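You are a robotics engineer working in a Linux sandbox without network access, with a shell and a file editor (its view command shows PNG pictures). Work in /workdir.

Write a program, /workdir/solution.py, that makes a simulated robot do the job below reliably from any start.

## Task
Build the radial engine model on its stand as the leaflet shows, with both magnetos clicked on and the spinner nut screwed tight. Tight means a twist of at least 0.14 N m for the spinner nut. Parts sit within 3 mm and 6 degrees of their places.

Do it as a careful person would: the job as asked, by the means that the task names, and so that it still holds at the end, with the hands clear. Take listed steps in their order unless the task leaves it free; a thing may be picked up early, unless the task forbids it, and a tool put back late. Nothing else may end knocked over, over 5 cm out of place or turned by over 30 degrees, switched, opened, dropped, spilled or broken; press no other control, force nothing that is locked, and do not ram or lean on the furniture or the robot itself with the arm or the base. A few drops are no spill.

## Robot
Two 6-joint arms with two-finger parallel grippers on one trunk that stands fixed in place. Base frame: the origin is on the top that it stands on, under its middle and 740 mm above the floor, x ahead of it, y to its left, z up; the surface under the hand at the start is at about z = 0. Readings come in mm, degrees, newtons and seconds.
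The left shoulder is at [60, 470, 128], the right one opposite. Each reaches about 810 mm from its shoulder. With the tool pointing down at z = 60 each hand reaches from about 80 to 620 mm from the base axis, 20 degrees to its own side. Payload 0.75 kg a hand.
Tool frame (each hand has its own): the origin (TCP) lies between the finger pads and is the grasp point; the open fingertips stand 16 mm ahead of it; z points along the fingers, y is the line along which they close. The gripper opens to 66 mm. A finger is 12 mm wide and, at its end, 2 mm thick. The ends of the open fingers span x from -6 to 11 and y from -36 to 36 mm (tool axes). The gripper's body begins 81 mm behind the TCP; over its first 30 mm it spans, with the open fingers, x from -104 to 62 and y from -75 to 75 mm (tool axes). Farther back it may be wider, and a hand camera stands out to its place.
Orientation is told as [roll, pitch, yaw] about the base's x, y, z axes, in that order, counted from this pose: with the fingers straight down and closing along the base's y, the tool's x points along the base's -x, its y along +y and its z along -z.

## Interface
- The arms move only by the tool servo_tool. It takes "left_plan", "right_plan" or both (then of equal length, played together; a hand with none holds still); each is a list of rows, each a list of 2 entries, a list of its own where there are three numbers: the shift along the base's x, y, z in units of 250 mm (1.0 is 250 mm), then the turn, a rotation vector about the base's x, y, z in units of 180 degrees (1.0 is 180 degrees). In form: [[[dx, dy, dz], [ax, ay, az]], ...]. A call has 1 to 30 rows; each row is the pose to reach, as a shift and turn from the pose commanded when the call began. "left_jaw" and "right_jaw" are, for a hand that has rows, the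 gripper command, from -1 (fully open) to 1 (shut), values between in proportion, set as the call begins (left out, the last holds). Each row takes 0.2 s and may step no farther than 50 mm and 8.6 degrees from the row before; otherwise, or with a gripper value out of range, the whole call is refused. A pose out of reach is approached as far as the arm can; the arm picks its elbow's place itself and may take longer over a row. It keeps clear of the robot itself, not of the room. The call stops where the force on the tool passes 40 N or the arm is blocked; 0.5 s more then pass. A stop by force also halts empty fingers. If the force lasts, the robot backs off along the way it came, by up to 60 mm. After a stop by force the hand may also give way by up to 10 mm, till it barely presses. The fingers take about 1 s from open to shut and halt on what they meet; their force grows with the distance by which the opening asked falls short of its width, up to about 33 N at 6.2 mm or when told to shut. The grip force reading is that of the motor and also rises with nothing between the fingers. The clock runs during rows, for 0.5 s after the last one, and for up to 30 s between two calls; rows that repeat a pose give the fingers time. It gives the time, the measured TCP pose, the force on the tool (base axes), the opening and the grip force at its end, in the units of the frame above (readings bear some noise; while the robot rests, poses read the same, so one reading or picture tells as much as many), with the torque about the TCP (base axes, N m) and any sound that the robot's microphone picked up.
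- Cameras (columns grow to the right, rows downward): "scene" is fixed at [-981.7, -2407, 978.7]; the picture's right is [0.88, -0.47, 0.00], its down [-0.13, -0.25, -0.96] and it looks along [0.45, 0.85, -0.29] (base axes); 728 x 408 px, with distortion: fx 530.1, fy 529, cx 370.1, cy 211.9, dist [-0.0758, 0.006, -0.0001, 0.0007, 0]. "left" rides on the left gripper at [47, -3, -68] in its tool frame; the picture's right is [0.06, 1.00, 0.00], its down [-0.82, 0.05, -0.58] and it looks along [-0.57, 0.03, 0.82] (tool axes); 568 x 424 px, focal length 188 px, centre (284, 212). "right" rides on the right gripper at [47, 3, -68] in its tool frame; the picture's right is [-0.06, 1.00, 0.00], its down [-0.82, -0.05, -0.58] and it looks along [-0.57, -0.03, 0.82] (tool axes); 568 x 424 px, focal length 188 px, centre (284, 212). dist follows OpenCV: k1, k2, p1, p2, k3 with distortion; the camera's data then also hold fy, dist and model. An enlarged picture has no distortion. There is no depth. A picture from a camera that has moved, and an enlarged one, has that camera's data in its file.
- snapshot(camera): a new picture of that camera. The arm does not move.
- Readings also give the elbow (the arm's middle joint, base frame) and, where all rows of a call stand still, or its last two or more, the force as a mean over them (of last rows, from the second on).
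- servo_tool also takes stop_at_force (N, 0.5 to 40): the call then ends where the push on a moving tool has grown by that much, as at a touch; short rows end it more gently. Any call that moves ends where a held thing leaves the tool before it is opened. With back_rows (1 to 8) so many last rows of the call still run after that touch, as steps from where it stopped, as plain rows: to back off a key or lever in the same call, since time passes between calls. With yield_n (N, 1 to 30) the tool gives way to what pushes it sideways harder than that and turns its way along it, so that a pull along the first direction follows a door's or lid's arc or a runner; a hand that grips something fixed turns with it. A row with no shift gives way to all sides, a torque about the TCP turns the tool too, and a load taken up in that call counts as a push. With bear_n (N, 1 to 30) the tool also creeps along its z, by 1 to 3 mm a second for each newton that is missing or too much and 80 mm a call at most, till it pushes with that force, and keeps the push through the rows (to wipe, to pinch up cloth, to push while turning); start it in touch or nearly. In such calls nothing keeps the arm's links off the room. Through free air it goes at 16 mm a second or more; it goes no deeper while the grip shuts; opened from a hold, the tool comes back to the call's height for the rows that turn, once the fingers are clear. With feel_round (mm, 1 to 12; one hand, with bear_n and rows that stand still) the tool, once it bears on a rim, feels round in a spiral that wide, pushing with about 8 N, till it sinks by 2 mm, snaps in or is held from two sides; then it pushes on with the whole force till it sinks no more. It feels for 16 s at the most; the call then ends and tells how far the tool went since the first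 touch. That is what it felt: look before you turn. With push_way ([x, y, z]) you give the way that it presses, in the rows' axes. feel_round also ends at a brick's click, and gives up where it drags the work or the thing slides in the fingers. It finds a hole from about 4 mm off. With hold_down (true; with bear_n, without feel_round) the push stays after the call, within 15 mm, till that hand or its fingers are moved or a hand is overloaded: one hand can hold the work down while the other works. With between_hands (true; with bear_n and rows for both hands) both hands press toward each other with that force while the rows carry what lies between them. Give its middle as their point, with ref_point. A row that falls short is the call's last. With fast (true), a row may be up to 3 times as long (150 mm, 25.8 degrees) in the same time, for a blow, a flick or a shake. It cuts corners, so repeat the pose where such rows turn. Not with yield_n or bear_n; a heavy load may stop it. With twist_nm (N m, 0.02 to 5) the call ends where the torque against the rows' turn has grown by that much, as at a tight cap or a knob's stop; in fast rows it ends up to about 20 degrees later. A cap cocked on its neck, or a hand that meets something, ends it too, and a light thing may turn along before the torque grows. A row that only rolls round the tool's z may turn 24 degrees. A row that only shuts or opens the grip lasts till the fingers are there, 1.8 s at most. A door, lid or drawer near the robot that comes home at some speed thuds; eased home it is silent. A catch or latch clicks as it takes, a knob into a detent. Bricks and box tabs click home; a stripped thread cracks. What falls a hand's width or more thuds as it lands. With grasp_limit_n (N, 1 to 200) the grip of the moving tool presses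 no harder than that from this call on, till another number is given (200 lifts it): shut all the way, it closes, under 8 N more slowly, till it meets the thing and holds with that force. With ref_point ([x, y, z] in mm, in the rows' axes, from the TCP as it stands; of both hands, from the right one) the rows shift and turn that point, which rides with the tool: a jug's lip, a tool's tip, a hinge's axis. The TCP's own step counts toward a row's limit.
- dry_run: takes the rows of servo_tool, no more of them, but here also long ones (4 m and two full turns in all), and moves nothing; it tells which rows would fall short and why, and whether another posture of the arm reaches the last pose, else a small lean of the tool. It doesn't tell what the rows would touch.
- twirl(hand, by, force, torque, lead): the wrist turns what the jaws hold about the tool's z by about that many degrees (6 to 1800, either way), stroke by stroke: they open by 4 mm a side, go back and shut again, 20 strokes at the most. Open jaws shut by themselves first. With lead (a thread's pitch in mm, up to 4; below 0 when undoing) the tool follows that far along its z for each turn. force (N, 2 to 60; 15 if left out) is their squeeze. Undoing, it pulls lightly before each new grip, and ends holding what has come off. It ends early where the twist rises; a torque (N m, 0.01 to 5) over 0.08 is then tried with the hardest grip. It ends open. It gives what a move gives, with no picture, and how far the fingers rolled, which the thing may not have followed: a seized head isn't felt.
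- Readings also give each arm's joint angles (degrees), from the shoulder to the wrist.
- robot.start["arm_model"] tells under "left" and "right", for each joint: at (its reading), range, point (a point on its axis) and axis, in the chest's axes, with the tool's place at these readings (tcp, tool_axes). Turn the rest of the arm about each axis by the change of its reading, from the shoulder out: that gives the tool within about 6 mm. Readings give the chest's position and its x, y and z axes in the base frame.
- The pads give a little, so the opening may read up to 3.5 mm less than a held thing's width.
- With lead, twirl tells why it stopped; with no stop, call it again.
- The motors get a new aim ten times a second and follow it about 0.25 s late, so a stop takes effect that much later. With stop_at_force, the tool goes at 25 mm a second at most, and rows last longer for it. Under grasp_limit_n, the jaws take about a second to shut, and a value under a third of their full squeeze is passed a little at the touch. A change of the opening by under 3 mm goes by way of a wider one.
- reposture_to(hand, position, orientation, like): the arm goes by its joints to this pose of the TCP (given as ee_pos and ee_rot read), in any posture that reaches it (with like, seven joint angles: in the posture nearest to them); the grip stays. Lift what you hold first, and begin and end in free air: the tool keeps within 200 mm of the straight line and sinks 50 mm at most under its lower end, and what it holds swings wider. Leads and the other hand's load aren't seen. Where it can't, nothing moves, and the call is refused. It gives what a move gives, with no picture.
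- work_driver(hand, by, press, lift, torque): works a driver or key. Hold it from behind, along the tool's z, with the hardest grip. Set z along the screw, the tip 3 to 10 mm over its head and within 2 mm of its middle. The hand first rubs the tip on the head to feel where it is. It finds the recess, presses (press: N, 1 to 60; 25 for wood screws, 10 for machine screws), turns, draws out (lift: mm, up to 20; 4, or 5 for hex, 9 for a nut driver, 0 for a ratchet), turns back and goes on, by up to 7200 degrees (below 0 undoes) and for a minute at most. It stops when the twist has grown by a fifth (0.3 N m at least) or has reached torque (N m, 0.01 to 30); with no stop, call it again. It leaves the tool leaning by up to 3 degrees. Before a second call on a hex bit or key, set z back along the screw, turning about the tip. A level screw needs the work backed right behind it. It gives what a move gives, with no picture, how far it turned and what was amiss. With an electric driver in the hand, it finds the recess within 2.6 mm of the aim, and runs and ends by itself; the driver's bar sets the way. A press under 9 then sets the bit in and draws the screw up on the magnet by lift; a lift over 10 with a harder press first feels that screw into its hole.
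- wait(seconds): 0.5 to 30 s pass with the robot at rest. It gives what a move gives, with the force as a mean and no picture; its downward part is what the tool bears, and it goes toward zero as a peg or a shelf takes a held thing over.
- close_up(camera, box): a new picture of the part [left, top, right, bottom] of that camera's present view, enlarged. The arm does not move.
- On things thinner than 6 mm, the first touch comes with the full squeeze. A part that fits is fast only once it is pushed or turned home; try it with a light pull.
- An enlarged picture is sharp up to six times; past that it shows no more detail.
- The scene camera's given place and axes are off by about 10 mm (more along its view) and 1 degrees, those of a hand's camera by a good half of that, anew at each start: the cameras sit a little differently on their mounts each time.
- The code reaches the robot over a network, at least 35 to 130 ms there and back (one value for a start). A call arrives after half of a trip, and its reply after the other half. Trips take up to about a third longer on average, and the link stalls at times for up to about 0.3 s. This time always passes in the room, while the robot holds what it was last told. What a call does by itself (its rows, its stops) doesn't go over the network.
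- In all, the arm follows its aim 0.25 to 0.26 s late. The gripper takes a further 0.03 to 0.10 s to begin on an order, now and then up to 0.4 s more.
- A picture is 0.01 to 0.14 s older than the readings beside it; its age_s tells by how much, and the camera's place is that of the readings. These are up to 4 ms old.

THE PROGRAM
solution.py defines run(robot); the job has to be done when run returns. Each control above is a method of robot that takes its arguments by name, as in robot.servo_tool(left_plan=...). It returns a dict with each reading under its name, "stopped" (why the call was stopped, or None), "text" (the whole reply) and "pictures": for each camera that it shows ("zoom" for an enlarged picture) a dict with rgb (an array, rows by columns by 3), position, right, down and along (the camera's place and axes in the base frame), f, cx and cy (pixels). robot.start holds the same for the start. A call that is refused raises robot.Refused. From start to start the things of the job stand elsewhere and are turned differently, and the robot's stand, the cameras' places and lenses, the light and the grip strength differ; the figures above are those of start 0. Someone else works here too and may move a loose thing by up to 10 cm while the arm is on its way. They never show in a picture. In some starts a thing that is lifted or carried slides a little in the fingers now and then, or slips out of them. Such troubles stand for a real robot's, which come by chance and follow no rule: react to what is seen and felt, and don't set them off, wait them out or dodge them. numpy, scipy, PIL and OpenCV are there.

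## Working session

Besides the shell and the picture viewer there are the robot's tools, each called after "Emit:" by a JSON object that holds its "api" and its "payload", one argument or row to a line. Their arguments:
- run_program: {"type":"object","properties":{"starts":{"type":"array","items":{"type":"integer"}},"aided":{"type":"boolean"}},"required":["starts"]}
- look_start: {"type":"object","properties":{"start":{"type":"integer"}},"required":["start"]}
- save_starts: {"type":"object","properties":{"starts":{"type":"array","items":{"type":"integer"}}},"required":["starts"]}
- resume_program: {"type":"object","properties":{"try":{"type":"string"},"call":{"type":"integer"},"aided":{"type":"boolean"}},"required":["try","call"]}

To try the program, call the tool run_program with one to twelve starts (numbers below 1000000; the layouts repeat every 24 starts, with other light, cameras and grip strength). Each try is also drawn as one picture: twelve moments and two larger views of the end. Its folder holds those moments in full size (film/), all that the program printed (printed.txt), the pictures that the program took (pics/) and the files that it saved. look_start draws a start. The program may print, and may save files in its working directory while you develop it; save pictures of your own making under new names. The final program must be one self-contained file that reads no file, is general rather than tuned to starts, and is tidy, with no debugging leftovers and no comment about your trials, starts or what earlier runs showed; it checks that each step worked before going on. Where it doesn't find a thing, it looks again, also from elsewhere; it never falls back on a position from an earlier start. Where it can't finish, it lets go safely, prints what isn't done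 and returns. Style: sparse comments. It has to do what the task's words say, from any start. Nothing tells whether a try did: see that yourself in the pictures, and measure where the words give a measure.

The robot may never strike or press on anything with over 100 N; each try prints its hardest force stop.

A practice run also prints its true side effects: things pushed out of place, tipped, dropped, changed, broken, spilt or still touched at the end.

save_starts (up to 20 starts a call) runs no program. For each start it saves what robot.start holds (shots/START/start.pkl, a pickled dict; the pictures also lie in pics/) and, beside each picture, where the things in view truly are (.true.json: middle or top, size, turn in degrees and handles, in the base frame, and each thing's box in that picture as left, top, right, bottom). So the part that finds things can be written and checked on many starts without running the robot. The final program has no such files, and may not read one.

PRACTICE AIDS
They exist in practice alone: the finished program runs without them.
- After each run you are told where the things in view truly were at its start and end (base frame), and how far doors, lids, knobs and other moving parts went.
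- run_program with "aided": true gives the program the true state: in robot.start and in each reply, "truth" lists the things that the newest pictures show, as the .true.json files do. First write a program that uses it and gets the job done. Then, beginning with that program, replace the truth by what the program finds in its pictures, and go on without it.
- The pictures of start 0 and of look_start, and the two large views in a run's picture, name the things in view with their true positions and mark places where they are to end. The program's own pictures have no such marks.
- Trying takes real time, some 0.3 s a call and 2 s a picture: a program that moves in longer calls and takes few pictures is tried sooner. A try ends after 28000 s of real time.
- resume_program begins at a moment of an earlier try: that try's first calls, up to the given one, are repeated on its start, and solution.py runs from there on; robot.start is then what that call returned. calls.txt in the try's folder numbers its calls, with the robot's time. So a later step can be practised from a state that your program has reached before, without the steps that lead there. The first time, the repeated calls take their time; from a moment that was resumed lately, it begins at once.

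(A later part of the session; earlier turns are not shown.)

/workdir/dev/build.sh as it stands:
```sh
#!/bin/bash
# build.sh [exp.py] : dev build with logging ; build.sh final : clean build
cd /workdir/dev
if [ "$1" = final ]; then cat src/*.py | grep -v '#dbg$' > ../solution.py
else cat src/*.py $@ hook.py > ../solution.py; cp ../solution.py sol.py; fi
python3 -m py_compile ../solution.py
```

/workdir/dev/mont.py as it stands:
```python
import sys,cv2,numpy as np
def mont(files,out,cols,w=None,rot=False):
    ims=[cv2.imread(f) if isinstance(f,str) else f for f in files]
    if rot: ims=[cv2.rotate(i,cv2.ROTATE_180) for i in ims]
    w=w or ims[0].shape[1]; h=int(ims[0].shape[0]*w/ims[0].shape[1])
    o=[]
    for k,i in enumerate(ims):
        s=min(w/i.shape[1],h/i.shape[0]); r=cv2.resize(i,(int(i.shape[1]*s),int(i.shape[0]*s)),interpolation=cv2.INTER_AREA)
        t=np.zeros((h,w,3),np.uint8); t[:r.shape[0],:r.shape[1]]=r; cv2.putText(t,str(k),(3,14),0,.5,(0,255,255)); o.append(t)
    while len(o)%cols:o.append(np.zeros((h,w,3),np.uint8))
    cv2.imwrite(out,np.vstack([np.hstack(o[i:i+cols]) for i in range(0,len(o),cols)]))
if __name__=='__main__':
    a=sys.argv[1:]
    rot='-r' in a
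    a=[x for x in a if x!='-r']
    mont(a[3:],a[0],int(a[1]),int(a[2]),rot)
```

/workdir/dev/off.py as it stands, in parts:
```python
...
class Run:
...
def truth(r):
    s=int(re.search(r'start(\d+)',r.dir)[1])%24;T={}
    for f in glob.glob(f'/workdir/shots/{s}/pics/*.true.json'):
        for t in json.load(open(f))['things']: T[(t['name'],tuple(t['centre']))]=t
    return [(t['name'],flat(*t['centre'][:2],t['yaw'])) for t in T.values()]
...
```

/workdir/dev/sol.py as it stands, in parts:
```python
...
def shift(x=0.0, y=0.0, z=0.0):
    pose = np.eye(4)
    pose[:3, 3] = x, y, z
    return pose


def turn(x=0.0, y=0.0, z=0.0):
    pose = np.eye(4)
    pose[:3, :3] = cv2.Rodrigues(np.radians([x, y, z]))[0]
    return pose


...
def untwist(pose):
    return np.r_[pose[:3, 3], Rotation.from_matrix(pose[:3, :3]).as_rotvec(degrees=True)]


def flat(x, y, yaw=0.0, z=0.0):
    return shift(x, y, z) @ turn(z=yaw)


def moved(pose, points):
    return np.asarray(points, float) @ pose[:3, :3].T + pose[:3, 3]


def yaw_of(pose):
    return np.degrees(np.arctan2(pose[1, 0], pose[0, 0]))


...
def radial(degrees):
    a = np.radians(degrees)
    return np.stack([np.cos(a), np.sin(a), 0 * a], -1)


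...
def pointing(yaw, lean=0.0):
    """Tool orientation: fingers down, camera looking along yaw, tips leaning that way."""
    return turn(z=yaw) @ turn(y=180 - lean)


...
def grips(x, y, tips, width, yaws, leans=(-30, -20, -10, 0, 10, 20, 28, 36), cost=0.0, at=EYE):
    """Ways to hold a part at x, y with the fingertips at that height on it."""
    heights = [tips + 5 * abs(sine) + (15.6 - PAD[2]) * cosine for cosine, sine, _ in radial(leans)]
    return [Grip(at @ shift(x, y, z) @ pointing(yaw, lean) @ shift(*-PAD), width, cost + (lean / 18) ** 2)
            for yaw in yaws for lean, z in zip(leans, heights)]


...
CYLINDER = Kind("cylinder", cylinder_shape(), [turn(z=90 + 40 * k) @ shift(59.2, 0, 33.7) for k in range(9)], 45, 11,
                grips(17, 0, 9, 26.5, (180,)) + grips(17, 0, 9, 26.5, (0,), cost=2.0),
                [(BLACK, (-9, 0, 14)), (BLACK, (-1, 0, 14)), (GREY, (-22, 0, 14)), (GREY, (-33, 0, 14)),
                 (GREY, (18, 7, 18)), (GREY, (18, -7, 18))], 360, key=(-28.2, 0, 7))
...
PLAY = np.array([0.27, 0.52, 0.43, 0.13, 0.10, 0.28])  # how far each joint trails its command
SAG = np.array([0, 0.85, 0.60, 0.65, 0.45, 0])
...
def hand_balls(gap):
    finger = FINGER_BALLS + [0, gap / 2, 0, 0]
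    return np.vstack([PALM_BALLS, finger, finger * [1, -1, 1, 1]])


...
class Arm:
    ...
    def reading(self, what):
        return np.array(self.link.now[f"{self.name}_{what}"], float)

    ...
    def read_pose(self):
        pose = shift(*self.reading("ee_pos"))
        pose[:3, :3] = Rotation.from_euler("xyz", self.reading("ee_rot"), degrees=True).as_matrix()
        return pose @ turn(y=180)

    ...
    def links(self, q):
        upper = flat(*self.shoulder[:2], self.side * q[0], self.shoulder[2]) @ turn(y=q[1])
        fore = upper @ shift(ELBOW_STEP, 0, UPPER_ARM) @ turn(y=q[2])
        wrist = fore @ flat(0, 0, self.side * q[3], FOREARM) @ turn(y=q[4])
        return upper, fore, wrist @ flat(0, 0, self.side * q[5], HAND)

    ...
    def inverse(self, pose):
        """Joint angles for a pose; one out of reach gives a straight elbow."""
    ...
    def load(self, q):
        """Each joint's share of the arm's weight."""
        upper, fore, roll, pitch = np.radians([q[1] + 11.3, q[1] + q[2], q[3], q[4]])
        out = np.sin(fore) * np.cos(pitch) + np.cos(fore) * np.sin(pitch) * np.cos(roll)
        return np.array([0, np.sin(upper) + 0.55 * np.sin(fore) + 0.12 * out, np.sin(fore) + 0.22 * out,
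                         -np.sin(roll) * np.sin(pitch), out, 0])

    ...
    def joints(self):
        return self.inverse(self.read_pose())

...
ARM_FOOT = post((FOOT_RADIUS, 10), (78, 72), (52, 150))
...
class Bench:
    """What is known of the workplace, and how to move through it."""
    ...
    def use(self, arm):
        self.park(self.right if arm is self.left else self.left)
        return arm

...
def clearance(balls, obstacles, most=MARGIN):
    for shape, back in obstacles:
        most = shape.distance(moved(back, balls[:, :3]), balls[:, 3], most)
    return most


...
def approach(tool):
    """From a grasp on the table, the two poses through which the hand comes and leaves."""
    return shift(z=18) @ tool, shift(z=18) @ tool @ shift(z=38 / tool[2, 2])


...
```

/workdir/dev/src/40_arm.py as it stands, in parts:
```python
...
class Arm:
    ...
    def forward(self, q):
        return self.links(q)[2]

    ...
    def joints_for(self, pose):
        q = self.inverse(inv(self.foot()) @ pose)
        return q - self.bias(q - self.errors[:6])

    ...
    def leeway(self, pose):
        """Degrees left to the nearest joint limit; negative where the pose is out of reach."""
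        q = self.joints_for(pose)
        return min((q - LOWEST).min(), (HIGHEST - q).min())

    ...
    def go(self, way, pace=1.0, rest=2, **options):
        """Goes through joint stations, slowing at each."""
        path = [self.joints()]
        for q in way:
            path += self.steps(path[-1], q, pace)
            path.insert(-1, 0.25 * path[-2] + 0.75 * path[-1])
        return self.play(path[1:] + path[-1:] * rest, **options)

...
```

```bash
cd /workdir/runs/; cut -d']' -f2- 021*/notes.txt| tr -s ' ' | cut -c1-200
```

```text
 seen [ 0.79 -0.66 135.16 0. 0. -0. ] 0.43
 back [-13.35 -0.04 -3.82] [-0.06 0.03 -0.07]
 REFUSED servo_tool row 1 steps farther than a row can; nothing moved
 Traceback (most recent call last):
 File "solution.py", line 730, in call
 reply = getattr(self.robot, control)(**arguments)
 File "solution.py", line 1542, in f
 try: r=getattr(s._r,n)(**k)
 ~~~~~~~~~~~~~~~^^^^^
 ~~~~~~~~~~~~^^
)
Refused: row 1 steps farther than a row can; nothing moved

The above exception was the direct cause of the following exception:

Traceback (most recent call last):
 File "solution.py", line 1579, in run
 try: _run(_Rec(robot))
 ~~~~^^^^^^^^^^^^^
 File "solution.py", line 1514, in run
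],twist_nm=0.2);j=a.joints()[5]
 File "solution.py", line 862, in play
 reply = self.servo(rows, gap, **options)
 File "solution.py", line 914, in servo
 return self.link.call("servo_tool", **{f"{self.name}_plan": rows}, **options)
 ~~~~~~~~~~~~~~^^^^^^^^^^^^^^^^^^^^^^^^^^^^^^^^^^^^^^^^^^^^^^^^^^^^^^^^
 File "solution.py", line 732, in call
 raise Trouble(f"{control} was refused: {refusal}") from refusal
<run_path>.Trouble: servo_tool was refused: row 1 steps farther than a row can; nothing moved

 real s 526.28 cpu 0.92
```

```bash
cd /workdir/dev; cat > t3.py <<'E'
from off import *
r=Run('019')
for i,(n,k,rep) in enumerate(r.log):
    if 'feel_round' in k:
        name='left' if 'left_plan' in k else 'right';a=r.arms[name];r.link.now=r.log[i-1][2];print('before',a.reading('ee_pos'),a.reading('ee_rot'));r.link.now=rep;C=a.read_pose();print(i,rep['time']-r.log[i-1][2]['time'],a.reading('ee_pos'),a.reading('ee_rot'),a.reading('force'));m=0
        for n,k,rep in r.log[i+1:i+16]:
            if n=='servo_tool' and name+'_plan' in k:
                d,w=k[name+'_plan'][-1];P=turn(*np.array(w)*180)@C;P[:3,3]=C[:3,3]+np.array(d)*250;C=P;r.link.now=rep;m+=1
                if m in(4,6,7):print('   c-q+sag',a.inverse(C)-a.joints()+SAG*a.load(a.joints()),(C-a.read_pose())[:3,3])
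import glob
for f in sorted(glob.glob('/workdir/shots/*/start.pkl'))[:10]:
    s=pickle.load(open(f,'rb'));print(s['left_ee_pos'],s['left_ee_rot'],s['right_ee_pos'],s['right_ee_rot'])
E
python3 t3.py
```

```text
before [322.   44.4 172.9] [  2.6 -18.9  57.1]
36 12.200000000000045 [324.5  43.3 101.2] [  2.7 -19.5  56.4] [-1.1 -2.8  4.4]
   c-q+sag [-0.29  0.17  0.32 -0.1   0.39 -0.51] [ 2.66 -1.87 11.2 ]
   c-q+sag [-0.91  0.18  0.68 -0.37  0.21 -0.45] [ 3.35 -5.45  2.65]
   c-q+sag [-0.71  1.31 -0.21 -0.72  0.15  0.28] [ 6.32 -2.42 -0.63]
before [321.2  45.9 157.5] [  1.3  -2.1 -59.8]
130 8.600000000000023 [321.9  43.6 101.3] [  1.2  -1.5 -60.1] [-1.2  1.3  2.3]
   c-q+sag [ 0.27 -0.05  0.16 -0.13  0.36 -0.04] [-1.73 -0.68 11.58]
   c-q+sag [-0.72 -0.05  2.3   0.05 -0.79 -0.32] [-3.04  3.34 -7.22]
before [325.   47.3 159.1] [  3.3 -21.3  57.1]
156 8.599999999999909 [324.2  42.3 125. ] [  4.6 -23.7  55.6] [-1.5 -4.2 -1.8]
   c-q+sag [ 0.3  -0.26  0.63 -0.1  -0.05 -0.34] [-2.51  1.17 13.88]
   c-q+sag [-0.85  0.05  2.87 -0.12 -1.25 -0.69] [ -2.89  -4.09 -10.66]
before [318.3  43.7 160.5] [  2.1 -21.8 -66. ]
184 9.899999999999977 [317.5  47.6 137.4] [  2.8 -22.9 -65.8] [0.  1.2 2.9]
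   c-q+sag [-0.21 -0.16  0.14 -0.12  0.43  0.31] [ 2.05  0.72 11.69]
   c-q+sag [-0.61  1.99  0.64  0.09 -0.39 -0.27] [ 0.16  3.52 -8.72]
   c-q+sag [-0.54  2.06 -0.25  0.17 -0.16 -1.02] [ 4.5   1.92 -5.07]
[367.5, 348.5, 297.8] [0.5, 1.0, -0.1] [394.7, -470.1, 201.7] [-0.1, 1.2, -0.2]
[337.6, 104.0, 253.2] [1.1, 0.7, -0.2] [329.0, -125.4, 219.8] [-0.9, 0.8, 0.5]
[316.3, 341.9, 306.7] [0.5, 0.9, -0.1] [285.9, -17.5, 217.2] [-1.1, 0.7, 0.6]
[312.6, 166.2, 269.5] [0.9, 0.8, -0.2] [312.6, -164.6, 288.1] [-0.9, 0.7, 0.5]
[337.7, 102.9, 244.7] [1.0, 0.8, -0.3] [313.5, -161.0, 219.5] [-0.9, 0.8, 0.3]
[314.1, 277.1, 331.2] [0.6, 0.9, -0.2] [346.1, -59.7, 217.2] [-1.1, 0.8, 0.6]
[387.5, 292.5, 219.6] [0.6, 1.0, -0.2] [286.6, -14.6, 217.1] [-1.2, 0.7, 0.6]
[310.8, 168.1, 277.9] [0.9, 0.8, -0.1] [341.7, -81.3, 217.6] [-1.1, 0.8, 0.5]
[327.1, 133.6, 218.6] [1.0, 0.8, -0.3] [321.8, -142.8, 219.3] [-0.9, 0.8, 0.4]
[329.5, 258.5, 248.9] [0.7, 0.9, 0.0] [287.2, -7.9, 217.2] [-1.2, 0.6, 0.5]
```

```bash
cd /workdir/dev; cat > t4.py <<'E'
from off import *
for d in ['012','017']+sorted(glob.glob('/workdir/runs/011*'))[:4]:
  r=Run(d)
  for name in('left','right'):
    a=r.arms[name];r.link.now=r.log[0][2];C=shift(*a.read_pose()[:3,3]+[0,0,8])@pointing(0);data=[];tr=np.zeros(6);prev=a.inverse(C)
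    for i,(n,k,rep) in enumerate(r.log):
        if n=='servo_tool' and name+'_plan' in k:
            for dd,w in k[name+'_plan']:
                P=turn(*np.array(w)*180)@C;P[:3,3]=C[:3,3]+np.array(dd)*250;c=a.inverse(P);tr=np.clip(tr+c-prev,-PLAY,PLAY);prev=c
            C=P;r.link.now=rep
            if a.read_pose()[2,3]>66: data.append((C,a.joints(),tr/PLAY))
    def res(v): return np.array([a.inverse(shift(*v[:3])@C)-q-v[3:9]*t+v[9:15]*a.load(q) for C,q,t in data]).ravel()
    s=least_squares(lambda v:np.r_[res(v),.01*v[:3],.05*(v[3:]-np.r_[PLAY,SAG])],np.r_[0,0,0,PLAY,SAG],loss='soft_l1',f_scale=.2).x
    print(d[-7:],name,len(data),s[:3],s[3:9],s[10:14],res(s).reshape(-1,6).std(0))
E
python3 t4.py
```

```text
012 left 100 [0.44 0.01 0.91] [0.27 0.61 0.5  0.12 0.08 0.27] [ 1.    0.57 -0.07  0.37] [0.09 0.17 0.21 0.15 0.19 0.2 ]
012 right 59 [ 0.63 -0.17 -0.78] [0.37 0.63 0.44 0.08 0.05 0.26] [1.07 0.46 0.68 0.53] [0.11 0.16 0.24 0.17 0.2  0.24]
017 left 29 [0.31 0.47 0.25] [0.21 0.54 0.51 0.12 0.12 0.37] [0.96 0.59 0.26 0.84] [0.06 0.16 0.17 0.12 0.17 0.15]
017 right 35 [ 0.95 -0.64 -1.16] [0.32 0.49 0.46 0.04 0.09 0.2 ] [0.78 0.61 0.63 0.01] [0.07 0.14 0.16 0.1  0.17 0.13]
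_start0 left 15 [-1.15 -0.78 -2.29] [ 0.25  0.57  0.35  0.13 -0.04  0.22] [ 1.09  0.52 -0.24  0.91] [0.12 0.21 0.35 0.07 0.3  0.17]
_start0 right 15 [-0.14  0.66 -1.77] [0.18 0.63 0.56 0.08 0.02 0.32] [0.95 0.56 1.8  0.41] [0.11 0.24 0.17 0.12 0.11 0.21]
start10 left 15 [-0.83 -0.41 -2.91] [ 0.28  0.66  0.47 -0.03  0.15  0.29] [ 1.11  0.46  2.58 -0.03] [0.18 0.18 0.28 0.12 0.17 0.17]
start10 right 15 [ 1.17 -1.32  3.94] [ 0.33  0.49  0.4   0.06  0.13 -0.07] [0.91 0.56 0.47 0.4 ] [0.17 0.22 0.23 0.25 0.25 0.3 ]
start11 left 15 [1.   0.47 0.19] [0.28 0.5  0.4  0.05 0.1  0.25] [0.9  0.61 1.08 0.46] [0.15 0.17 0.22 0.07 0.15 0.19]
start11 right 15 [-0.04 -2.7  -1.99] [0.27 0.57 0.48 0.02 0.01 0.36] [1.06 0.24 1.15 0.99] [0.14 0.19 0.32 0.16 0.22 0.34]
start17 left 15 [-0.46  0.09 -1.15] [0.33 0.56 0.4  0.01 0.2  0.27] [ 1.14  0.42  0.53 -0.09] [0.12 0.15 0.21 0.09 0.18 0.15]
start17 right 15 [ 2.08 -1.59  3.3 ] [ 0.23  0.47  0.25 -0.12 -0.07  0.07] [0.94 0.59 1.06 0.32] [0.18 0.27 0.23 0.18 0.18 0.33]
```

```bash
cd /workdir/dev; sed -i 's/^PLAY = np.array(\[.*\])/PLAY = np.array([0.28, 0.58, 0.47, 0.1, 0.1, 0.28])/; s/^SAG = .*/SAG = np.array([0, 1.0, 0.56, 0.65, 0.45, 0])/' src/40_arm.py; cat > e1.py <<'E'

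def run(robot):
    b=Bench(robot);g=np.random.default_rng(0);a=b.use(b.left)
    a.go([a.joints_for(shift(*(a.shoulder+300*radial(-60))[:2],150)@pointing(-60))]);D=EXTRA['dry']=[]
    while len(D)<450:
        h=g.uniform(-100,-10);G=shift(*(a.shoulder+g.uniform(105,190)*radial(h))[:2],g.choice([25,25,43,81]))@turn(z=h)@turn(g.uniform(-20,20),g.uniform(-5,35))@pointing(g.uniform(-165,165))
        if a.leeway(G)<0:continue
        q=a.joints_for(G);st=a.forward(a.command);rows=[]
        for c in np.linspace(a.command,q,4)[1:]:
            p=a.forward(c);rows.append([((p[:3,3]-st[:3,3])/250).tolist(),(untwist(p@inv(st))[3:]/180).tolist()])
        D.append((q,robot._r.dry_run(left_plan=rows)['text']))
E
./build.sh e1.py
```

```text
(no output)
```

Emit:
{"api": "run_program", "payload": {
  "starts": [4]
}}

```text
start 4: the program ran to its end; ended at 37 s after 452 calls; force stops 0; side effects: none; picture: runs/022_start4/film.png
truly, at the start (base frame, mm): engine stand middle [342.0, 28.0, 69.0], turned -89.0 degrees; exhaust ring middle [415.0, -224.0, 6.0], turned -93.0 degrees; engine cylinder middle [121.0, 105.0, 15.0], turned -20.0 degrees; engine cylinder middle [241.0, 381.0, 15.0], turned -71.0 degrees; engine cylinder middle [253.0, 282.0, 15.0], turned 145.0 degrees; engine cylinder middle [258.0, 192.0, 15.0], turned -167.0 degrees; engine cylinder middle [184.0, -3.0, 15.0], turned -90.0 degrees; engine cylinder middle [103.0, 250.0, 15.0], turned -105.0 degrees; engine cylinder middle [394.0, 152.0, 15.0], turned 6.0 degrees; engine cylinder middle [343.0, 270.0, 15.0], turned 73.0 degrees; engine cylinder middle [504.0, 375.0, 15.0], turned -85.0 degrees; front crankcase middle [260.0, -129.0, 15.0], turned -103.0 degrees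; ignition ring middle [217.0, -279.0, 10.0], turned -44.0 degrees; brass spacer middle [599.0, -256.0, 6.0], turned -110.0 degrees; wooden propeller middle [471.0, -8.0, 7.0], turned -89.0 degrees; magneto middle [343.0, -346.0, 11.0], turned 16.0 degrees
truly, at the end (base frame, mm): engine stand middle [342.0, 28.0, 69.0], turned -89.0 degrees; exhaust ring middle [415.0, -224.0, 6.0], turned -93.0 degrees; engine cylinder middle [121.0, 105.0, 15.0], turned -20.0 degrees; engine cylinder middle [241.0, 381.0, 15.0], turned -71.0 degrees; engine cylinder middle [253.0, 282.0, 15.0], turned 145.0 degrees; engine cylinder middle [258.0, 192.0, 15.0], turned -167.0 degrees; engine cylinder middle [184.0, -3.0, 15.0], turned -90.0 degrees; engine cylinder middle [103.0, 250.0, 15.0], turned -105.0 degrees; engine cylinder middle [394.0, 152.0, 15.0], turned 6.0 degrees; engine cylinder middle [343.0, 270.0, 15.0], turned 73.0 degrees; engine cylinder middle [504.0, 375.0, 15.0], turned -85.0 degrees; front crankcase middle [260.0, -129.0, 15.0], turned -103.0 degrees; ignition ring middle [217.0, -279.0, 10.0], turned -44.0 degrees; gear housing middle [169.0, 214.0, 11.0], turned -123.0 degrees; brass spacer middle [599.0, -256.0, 6.0], turned -110.0 degrees; wooden propeller middle [471.0, -8.0, 7.0], turned -89.0 degrees
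```

```bash
cd /workdir/dev; cat > t5.py <<'E'
from off import *
r=Run('022');a=r.arms['left'];D=r.extra['dry']
c={}
for q,t in D:c.setdefault(re.sub(r'-?[\d.]+','#',t),[]).append(t)
for k,v in c.items():print(len(v),v[0][:260])
ok=np.array(['every' in t for q,t in D]);F=[]
for q,t in D:
    up,fo,T=a.links(q);hb=hand_balls(66);P=moved(T,hb[:,:3]);L=moved(inv(up),P)
    du=(norm(L-np.c_[0*L[:,:2],np.clip(L[:,2],0,300)],axis=1)-hb[:,3]).min()
    foot=clearance(np.c_[P,hb[:,3]],[(ARM_FOOT,inv(shift(*a.shoulder[:2])))],60)
    F.append((du,foot,q[2],q[5],q[1],T[2,3]))
F=np.array(F)
for i,n in enumerate(('upper','foot')):
    print(n,[(lo,int((~ok&m).sum()),int(m.sum())) for lo in range(-30,100,10) for m in [(F[:,i]>=lo)&(F[:,i]<lo+10)]])
print(F[~ok][np.argsort(-F[~ok][:,1])][:14])
E
python3 t5.py
```

```text
164 left hand would fall short: row 3 (row 3: the arm would meet the robot's body; short by 31.0 mm and 23.0 degrees; no clear posture reaches the last pose from here)
206 every row is in reach
74 left hand would fall short: row 3 (row 3: the arm would meet the robot's body; short by 11.0 mm and 5.0 degrees; no clear posture reaches the last pose from here; it does with the tool turned by [14.0, 5.0, 0.0] degrees about the base axes)
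4 left hand would fall short: row 3 (row 3: joint 6 at its end (1 is at the shoulder); short by 11.0 mm and 43.0 degrees; another posture of the arm reaches the last pose)
2 left hand would fall short: row 3 (row 3: the arm would meet the robot's body; short by 32.0 mm and 128.0 degrees; another posture of the arm reaches the last pose)
upper [(-30, 0, 0), (-20, 0, 0), (-10, 0, 0), (0, 0, 0), (10, 1, 1), (20, 2, 2), (30, 8, 8), (40, 11, 11), (50, 22, 22), (60, 33, 33), (70, 33, 37), (80, 37, 42), (90, 43, 61)]
foot [(-30, 4, 4), (-20, 32, 32), (-10, 35, 35), (0, 62, 66), (10, 69, 95), (20, 29, 76), (30, 10, 74), (40, 1, 25), (50, 0, 14), (60, 1, 28), (70, 0, 0), (80, 0, 0), (90, 0, 0)]
[[ 134.78   60.    137.29 -143.03  -13.22   81.  ]
 [ 103.39   45.87  143.04  167.14  -20.31   81.  ]
 [ 115.12   37.45  145.5   125.2    -7.5    25.  ]
 [ 119.65   36.36  141.    -24.87  -16.14   81.  ]
 [ 116.19   35.59  142.12   14.67  -18.56   81.  ]
 [ 122.53   35.24  136.23 -157.12   -5.45   81.  ]
 [ 101.18   34.96  144.07  139.07  -17.81   81.  ]
 [ 110.03   32.93  137.88   66.19  -12.5    81.  ]
 [ 112.58   32.54  142.51   99.65   -6.45   43.  ]
 [ 113.17   32.26  144.69  148.28   -8.01   25.  ]
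 [ 106.66   31.65  141.43  119.24  -18.31   81.  ]
 [  94.16   31.05  146.19    0.7   -25.21   81.  ]
 [ 115.04   29.84  140.62  -62.09   -3.74   43.  ]
 [ 111.7    29.08  141.15 -104.54   -5.4    43.  ]]
```

```bash
cd /workdir/dev; cat > t5.py <<'E'
from off import *
r=Run('022');a=r.arms['left'];D=[d for d in r.extra['dry'] if 'another' not in d[1]]
ok=np.array(['every' in t for q,t in D]);hb=hand_balls(66)
P=np.array([moved(a.forward(q),hb[:,:3])-a.shoulder*[1,1,0] for q,t in D]);R=np.hypot(P[...,0],P[...,1]);Z=P[...,2]
res=[]
for z1 in range(40,260,15):
  for r0 in (0,40,80):
    d=(np.hypot(np.maximum(R-r0,0),np.maximum(Z-z1,0))-hb[:,3]).min(1)+r0
    e,t=min((((d>t)!=ok).sum(),t) for t in range(40,140));res.append((e,z1,r0,t,d[~ok].max(),d[ok].min()))
print(np.array(sorted(res)[:5]))
# nearest cylinders: what is the best achievable
z1,r0=sorted(res)[0][1:3]
for s in range(24):
    r.dir='start%d'%s
    for n,p in truth(r):
        dd=norm(p[:2,3]-a.shoulder[:2])
        if dd<160 and 'cyl' in n:
            o=[]
            for roll in(0,8,16,24):
                best=0
                for g in CYLINDER.grips:
                  for sg in(-1,1):
                    T=p@shift(z=14)@turn(roll*sg)@shift(z=-14)@g.tool
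                    if a.leeway(T)<2:continue
                    d=[]
                    for TT in(T,*approach(T)):
                        Q=moved(TT,hb[:,:3])-a.shoulder*[1,1,0];d.append((np.hypot(np.maximum(np.hypot(Q[:,0],Q[:,1])-r0,0),np.maximum(Q[:,2]-z1,0))-hb[:,3]).min()+r0)
                    best=max(best,min(d))
                o.append(round(best))
            print(s,round(dd),o)
        elif dd<175 or norm(p[:2,3]-[60,-470])<190: print(s,n,p[:2,3])
E
python3 t5.py
```

```text
[[ 36.    70.    80.   109.   119.64 100.89]
 [ 37.    55.    80.   113.   125.38 103.48]
 [ 38.    55.     0.   111.   119.8   87.24]
 [ 38.    55.    40.   111.   122.36  95.02]
 [ 39.    70.     0.   108.   116.02  80.86]]
3 135 [84, 89, 94, 97]
3 gear housing [230. 461.]
5 152 [96, 103, 109, 116]
5 157 [103, 108, 115, 120]
8 engine cylinder [204. 391.]
9 146 [138, 139, 139, 140]
12 engine cylinder [100. 310.]
14 gear housing [160. 364.]
17 140 [152, 153, 153, 152]
17 engine cylinder [229. 467.]
19 143 [84, 91, 98, 105]
22 engine cylinder [123. 317.]
23 122 [68, 71, 78, 85]
```

```bash
cd /workdir/dev; cat > t5.py <<'E'
from off import *
from scipy.optimize import differential_evolution as de
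r=Run('022');a=r.arms['left'];D=[d for d in r.extra['dry'] if 'another' not in d[1]]
ok=np.array(['every' in t for q,t in D])
T=np.array([shift(*-a.shoulder*[1,1,0])@a.forward(q) for q,t in D])
G={'tcp':[(0,0,0)],'tips':[(4,35,14),(4,-35,14)],'knuck':[(x,y,-50) for x in(-22,22) for y in(-62,62)],'rail':[(x,y,-80) for x in(-21,21) for y in(-75,-40,0,40,75)],'d405':[(-104,y,-100) for y in(-22,22)],'cam':[(62,0,-70)],'mid':[(0,0,-80)]}
P={k:np.einsum('nij,mj->nmi',T,np.c_[np.array(v,float),np.ones(len(v))])[...,:3] for k,v in G.items()}
def dist(p,v):
    cx,hx,hy,r,top=v[:5]
    d=np.hypot(np.maximum(abs(p[...,0]-cx)-hx,0),np.maximum(abs(p[...,1])-hy,0))
    return np.hypot(np.maximum(d-r,0),np.maximum(p[...,2]-top,0)).min(1)
def marg(v): return np.array([dist(P[k],v)-v[5+i] for i,k in enumerate(G)])
def loss(v): return np.logaddexp(0,-marg(v).min(0)*(2*ok-1)/1.).sum()
for seed in(0,1,2):
    s=de(loss,[(-80,40),(0,150),(0,110),(0,100),(0,200)]+[(0,120)]*len(G),seed=seed,maxiter=300,popsize=10,tol=1e-4)
    m=marg(s.x);print(s.fun,((m.min(0)>0)!=ok).sum(),s.x[:5],dict(zip(G,s.x[5:].round())),np.bincount(m.argmin(0)[abs(m.min(0))<8],minlength=7))
E
python3 t5.py
```

```text
44.414686661937644 14 [-29.26  48.08  11.54  12.9   67.09] {'tcp': 95.0, 'tips': 85.0, 'knuck': 81.0, 'rail': 55.0, 'd405': 35.0, 'cam': 14.0, 'mid': 108.0} [ 9 50 43  0  0  0  4]
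44.41116272100069 15 [-58.16  76.57  11.12  12.51  66.96] {'tcp': 96.0, 'tips': 85.0, 'knuck': 82.0, 'rail': 77.0, 'd405': 57.0, 'cam': 48.0, 'mid': 5.0} [11 49 41  2  2  2  0]
44.468745569070904 16 [-49.9   68.83  11.67   7.17  65.17] {'tcp': 101.0, 'tips': 90.0, 'knuck': 87.0, 'rail': 82.0, 'd405': 38.0, 'cam': 10.0, 'mid': 114.0} [ 8 51 40  2  0  0  4]
```

```bash
cd /workdir/dev; python3 - <<'E'
from off import *
r=Run('022');a=r.arms['left'];L=[]
for s in range(24):
    r.dir='start%d'%s
    for n,p in truth(r):
        if norm(p[:2,3]-a.shoulder[:2])<160 and 'cyl' in n and s in(3,5,19,23): L.append((s,*map(float,p[:2,3]),float(yaw_of(p))))
print(L)
open('e1.py','w').write('''
def run(robot):
    b=Bench(robot);a=b.use(b.left)
    a.go([a.joints_for(shift(*(a.shoulder+300*radial(-60))[:2],150)@pointing(-60))],gap=36);D=EXTRA['dry']=[]
    for s,x,y,w in %r:
      p=flat(x,y,w);sg=-np.sign(moved(inv(p),a.shoulder)[1])
      for roll,yw,g in itertools.product((0,12,24,36),(-25,0,25),grips(17,0,9,26,(0,180),(-20,0,20))):
        G=p@shift(17,0,14)@turn(z=yw)@turn(-roll*sg)@shift(-17,0,-14)@g.tool
        if a.leeway(G)<0:continue
        q=a.joints_for(G);st=a.forward(a.command);rows=[]
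        for c in np.linspace(a.command,q,4)[1:]:
            P=a.forward(c);rows.append([((P[:3,3]-st[:3,3])/250).tolist(),(untwist(P@inv(st))[3:]/180).tolist()])
        D.append((q,robot._r.dry_run(left_plan=rows)['text'],s,x,roll,yw))
'''%L)
E
./build.sh e1.py
```

```text
[(3, 129.0, 354.0, -175.0), (5, 204.0, 421.0, -112.0), (5, 113.0, 322.0, -179.0), (19, 197.0, 430.0, -115.0), (23, 78.0, 349.0, 17.000000000000004)]
```

Emit:
{"api": "run_program", "payload": {
  "starts": [23]
}}

```text
start 23: the program ran to its end; ended at 43 s after 362 calls; force stops 0; side effects: none; picture: runs/023_start23/film.png
truly, at the start (base frame, mm): engine stand middle [330.0, 80.0, 69.0], turned -90.0 degrees; exhaust ring middle [391.0, -164.0, 6.0], turned -98.0 degrees; engine cylinder middle [258.0, 235.0, 15.0], turned 2.0 degrees; engine cylinder middle [173.0, 147.0, 15.0], turned -107.0 degrees; engine cylinder middle [289.0, 397.0, 15.0], turned -9.0 degrees; engine cylinder middle [413.0, 462.0, 15.0], turned 39.0 degrees; engine cylinder middle [232.0, 316.0, 15.0], turned 94.0 degrees; engine cylinder middle [345.0, 281.0, 15.0], turned 60.0 degrees; engine cylinder middle [445.0, 262.0, 15.0], turned 125.0 degrees; engine cylinder middle [515.0, 385.0, 15.0], turned 36.0 degrees; engine cylinder middle [78.0, 349.0, 15.0], turned 17.0 degrees; front crankcase middle [158.0, 26.0, 15.0], turned 137.0 degrees; ignition ring middle [167.0, -146.0, 10.0], turned 21.0 degrees; brass spacer middle [542.0, -208.0, 6.0], turned 113.0 degrees; wooden propeller middle [478.0, 96.0, 7.0], turned -97.0 degrees; magneto middle [261.0, -226.0, 11.0], turned 14.0 degrees
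truly, at the end (base frame, mm): engine stand middle [330.0, 80.0, 69.0], turned -90.0 degrees; exhaust ring middle [391.0, -164.0, 6.0], turned -98.0 degrees; engine cylinder middle [258.0, 235.0, 15.0], turned 2.0 degrees; engine cylinder middle [173.0, 147.0, 15.0], turned -107.0 degrees; engine cylinder middle [289.0, 397.0, 15.0], turned -9.0 degrees; engine cylinder middle [413.0, 462.0, 15.0], turned 39.0 degrees; engine cylinder middle [232.0, 316.0, 15.0], turned 94.0 degrees; engine cylinder middle [345.0, 281.0, 15.0], turned 60.0 degrees; engine cylinder middle [445.0, 262.0, 15.0], turned 125.0 degrees; engine cylinder middle [515.0, 385.0, 15.0], turned 36.0 degrees; engine cylinder middle [78.0, 349.0, 15.0], turned 17.0 degrees; front crankcase middle [158.0, 26.0, 15.0], turned 137.0 degrees; ignition ring middle [167.0, -146.0, 10.0], turned 21.0 degrees; gear housing middle [93.0, 282.0, 11.0], turned 69.0 degrees; brass spacer middle [542.0, -208.0, 6.0], turned 113.0 degrees; wooden propeller middle [478.0, 96.0, 7.0], turned -97.0 degrees
```

```bash
cd /workdir/dev; python3 - <<'E'
from off import *
r=Run('023');a=r.arms['left'];c={};M=[]
def marg(q,gap):
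    T=shift(*-a.shoulder*[1,1,0])@a.forward(q);g=gap/2
    p=moved(T,[(4,g+2,14),(4,-g-2,14)]+[(x,y,-50) for x in(-22,22) for y in(-g-29,g+29)])
    return norm(np.maximum(abs(p)-[30,22,67],0),axis=1).min()-84
for q,t,s,x,roll,yw in r.extra['dry']:
    c.setdefault((s,x),{}).setdefault((roll,yw),[]).append('every' in t);M.append((marg(q,66),marg(q,36),'every' in t))
for k,v in c.items():print(k,' '.join('%d,%d:%d/%d'%(*kk,sum(x),len(x)) for kk,x in v.items()))
M=np.array(M);ok=M[:,2]>0
for i in(0,1):print(np.percentile(M[ok,i],[0,5]),np.percentile(M[~ok,i],[95,100]))
E
```

```text
(3, 129.0) 0,-25:0/6 0,0:0/6 0,25:0/6 12,-25:0/6 12,0:0/6 12,25:0/6 24,-25:2/6 24,0:4/6 24,25:2/6 36,-25:4/6 36,0:6/6 36,25:6/6
(5, 204.0) 0,-25:0/6 0,0:0/6 0,25:0/6 12,-25:2/6 12,0:6/6 12,25:3/6 24,-25:6/6 24,0:6/6 24,25:6/6 36,-25:6/6 36,0:6/6 36,25:6/6
(5, 113.0) 0,-25:4/6 0,0:3/6 0,25:2/6 12,-25:5/6 12,0:6/6 12,25:6/6 24,-25:6/6 24,0:6/6 24,25:6/6 36,-25:6/6 36,0:6/6 36,25:6/6
(19, 197.0) 0,-25:0/6 0,0:0/6 0,25:0/6 12,-25:1/6 12,0:0/6 12,25:0/6 24,-25:3/6 24,0:6/6 24,25:4/6 36,-25:5/6 36,0:6/6 36,25:6/6
(23, 78.0) 0,-25:0/6 0,0:0/6 0,25:0/6 12,-25:0/6 12,0:0/6 12,25:0/6 24,-25:1/6 24,0:0/6 24,25:2/6 36,-25:4/6 36,0:5/6 36,25:3/6
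[-23.97 -18.87] [-15.52 -10.79]
[-10.81  -6.97] [-4.49  2.55]
```

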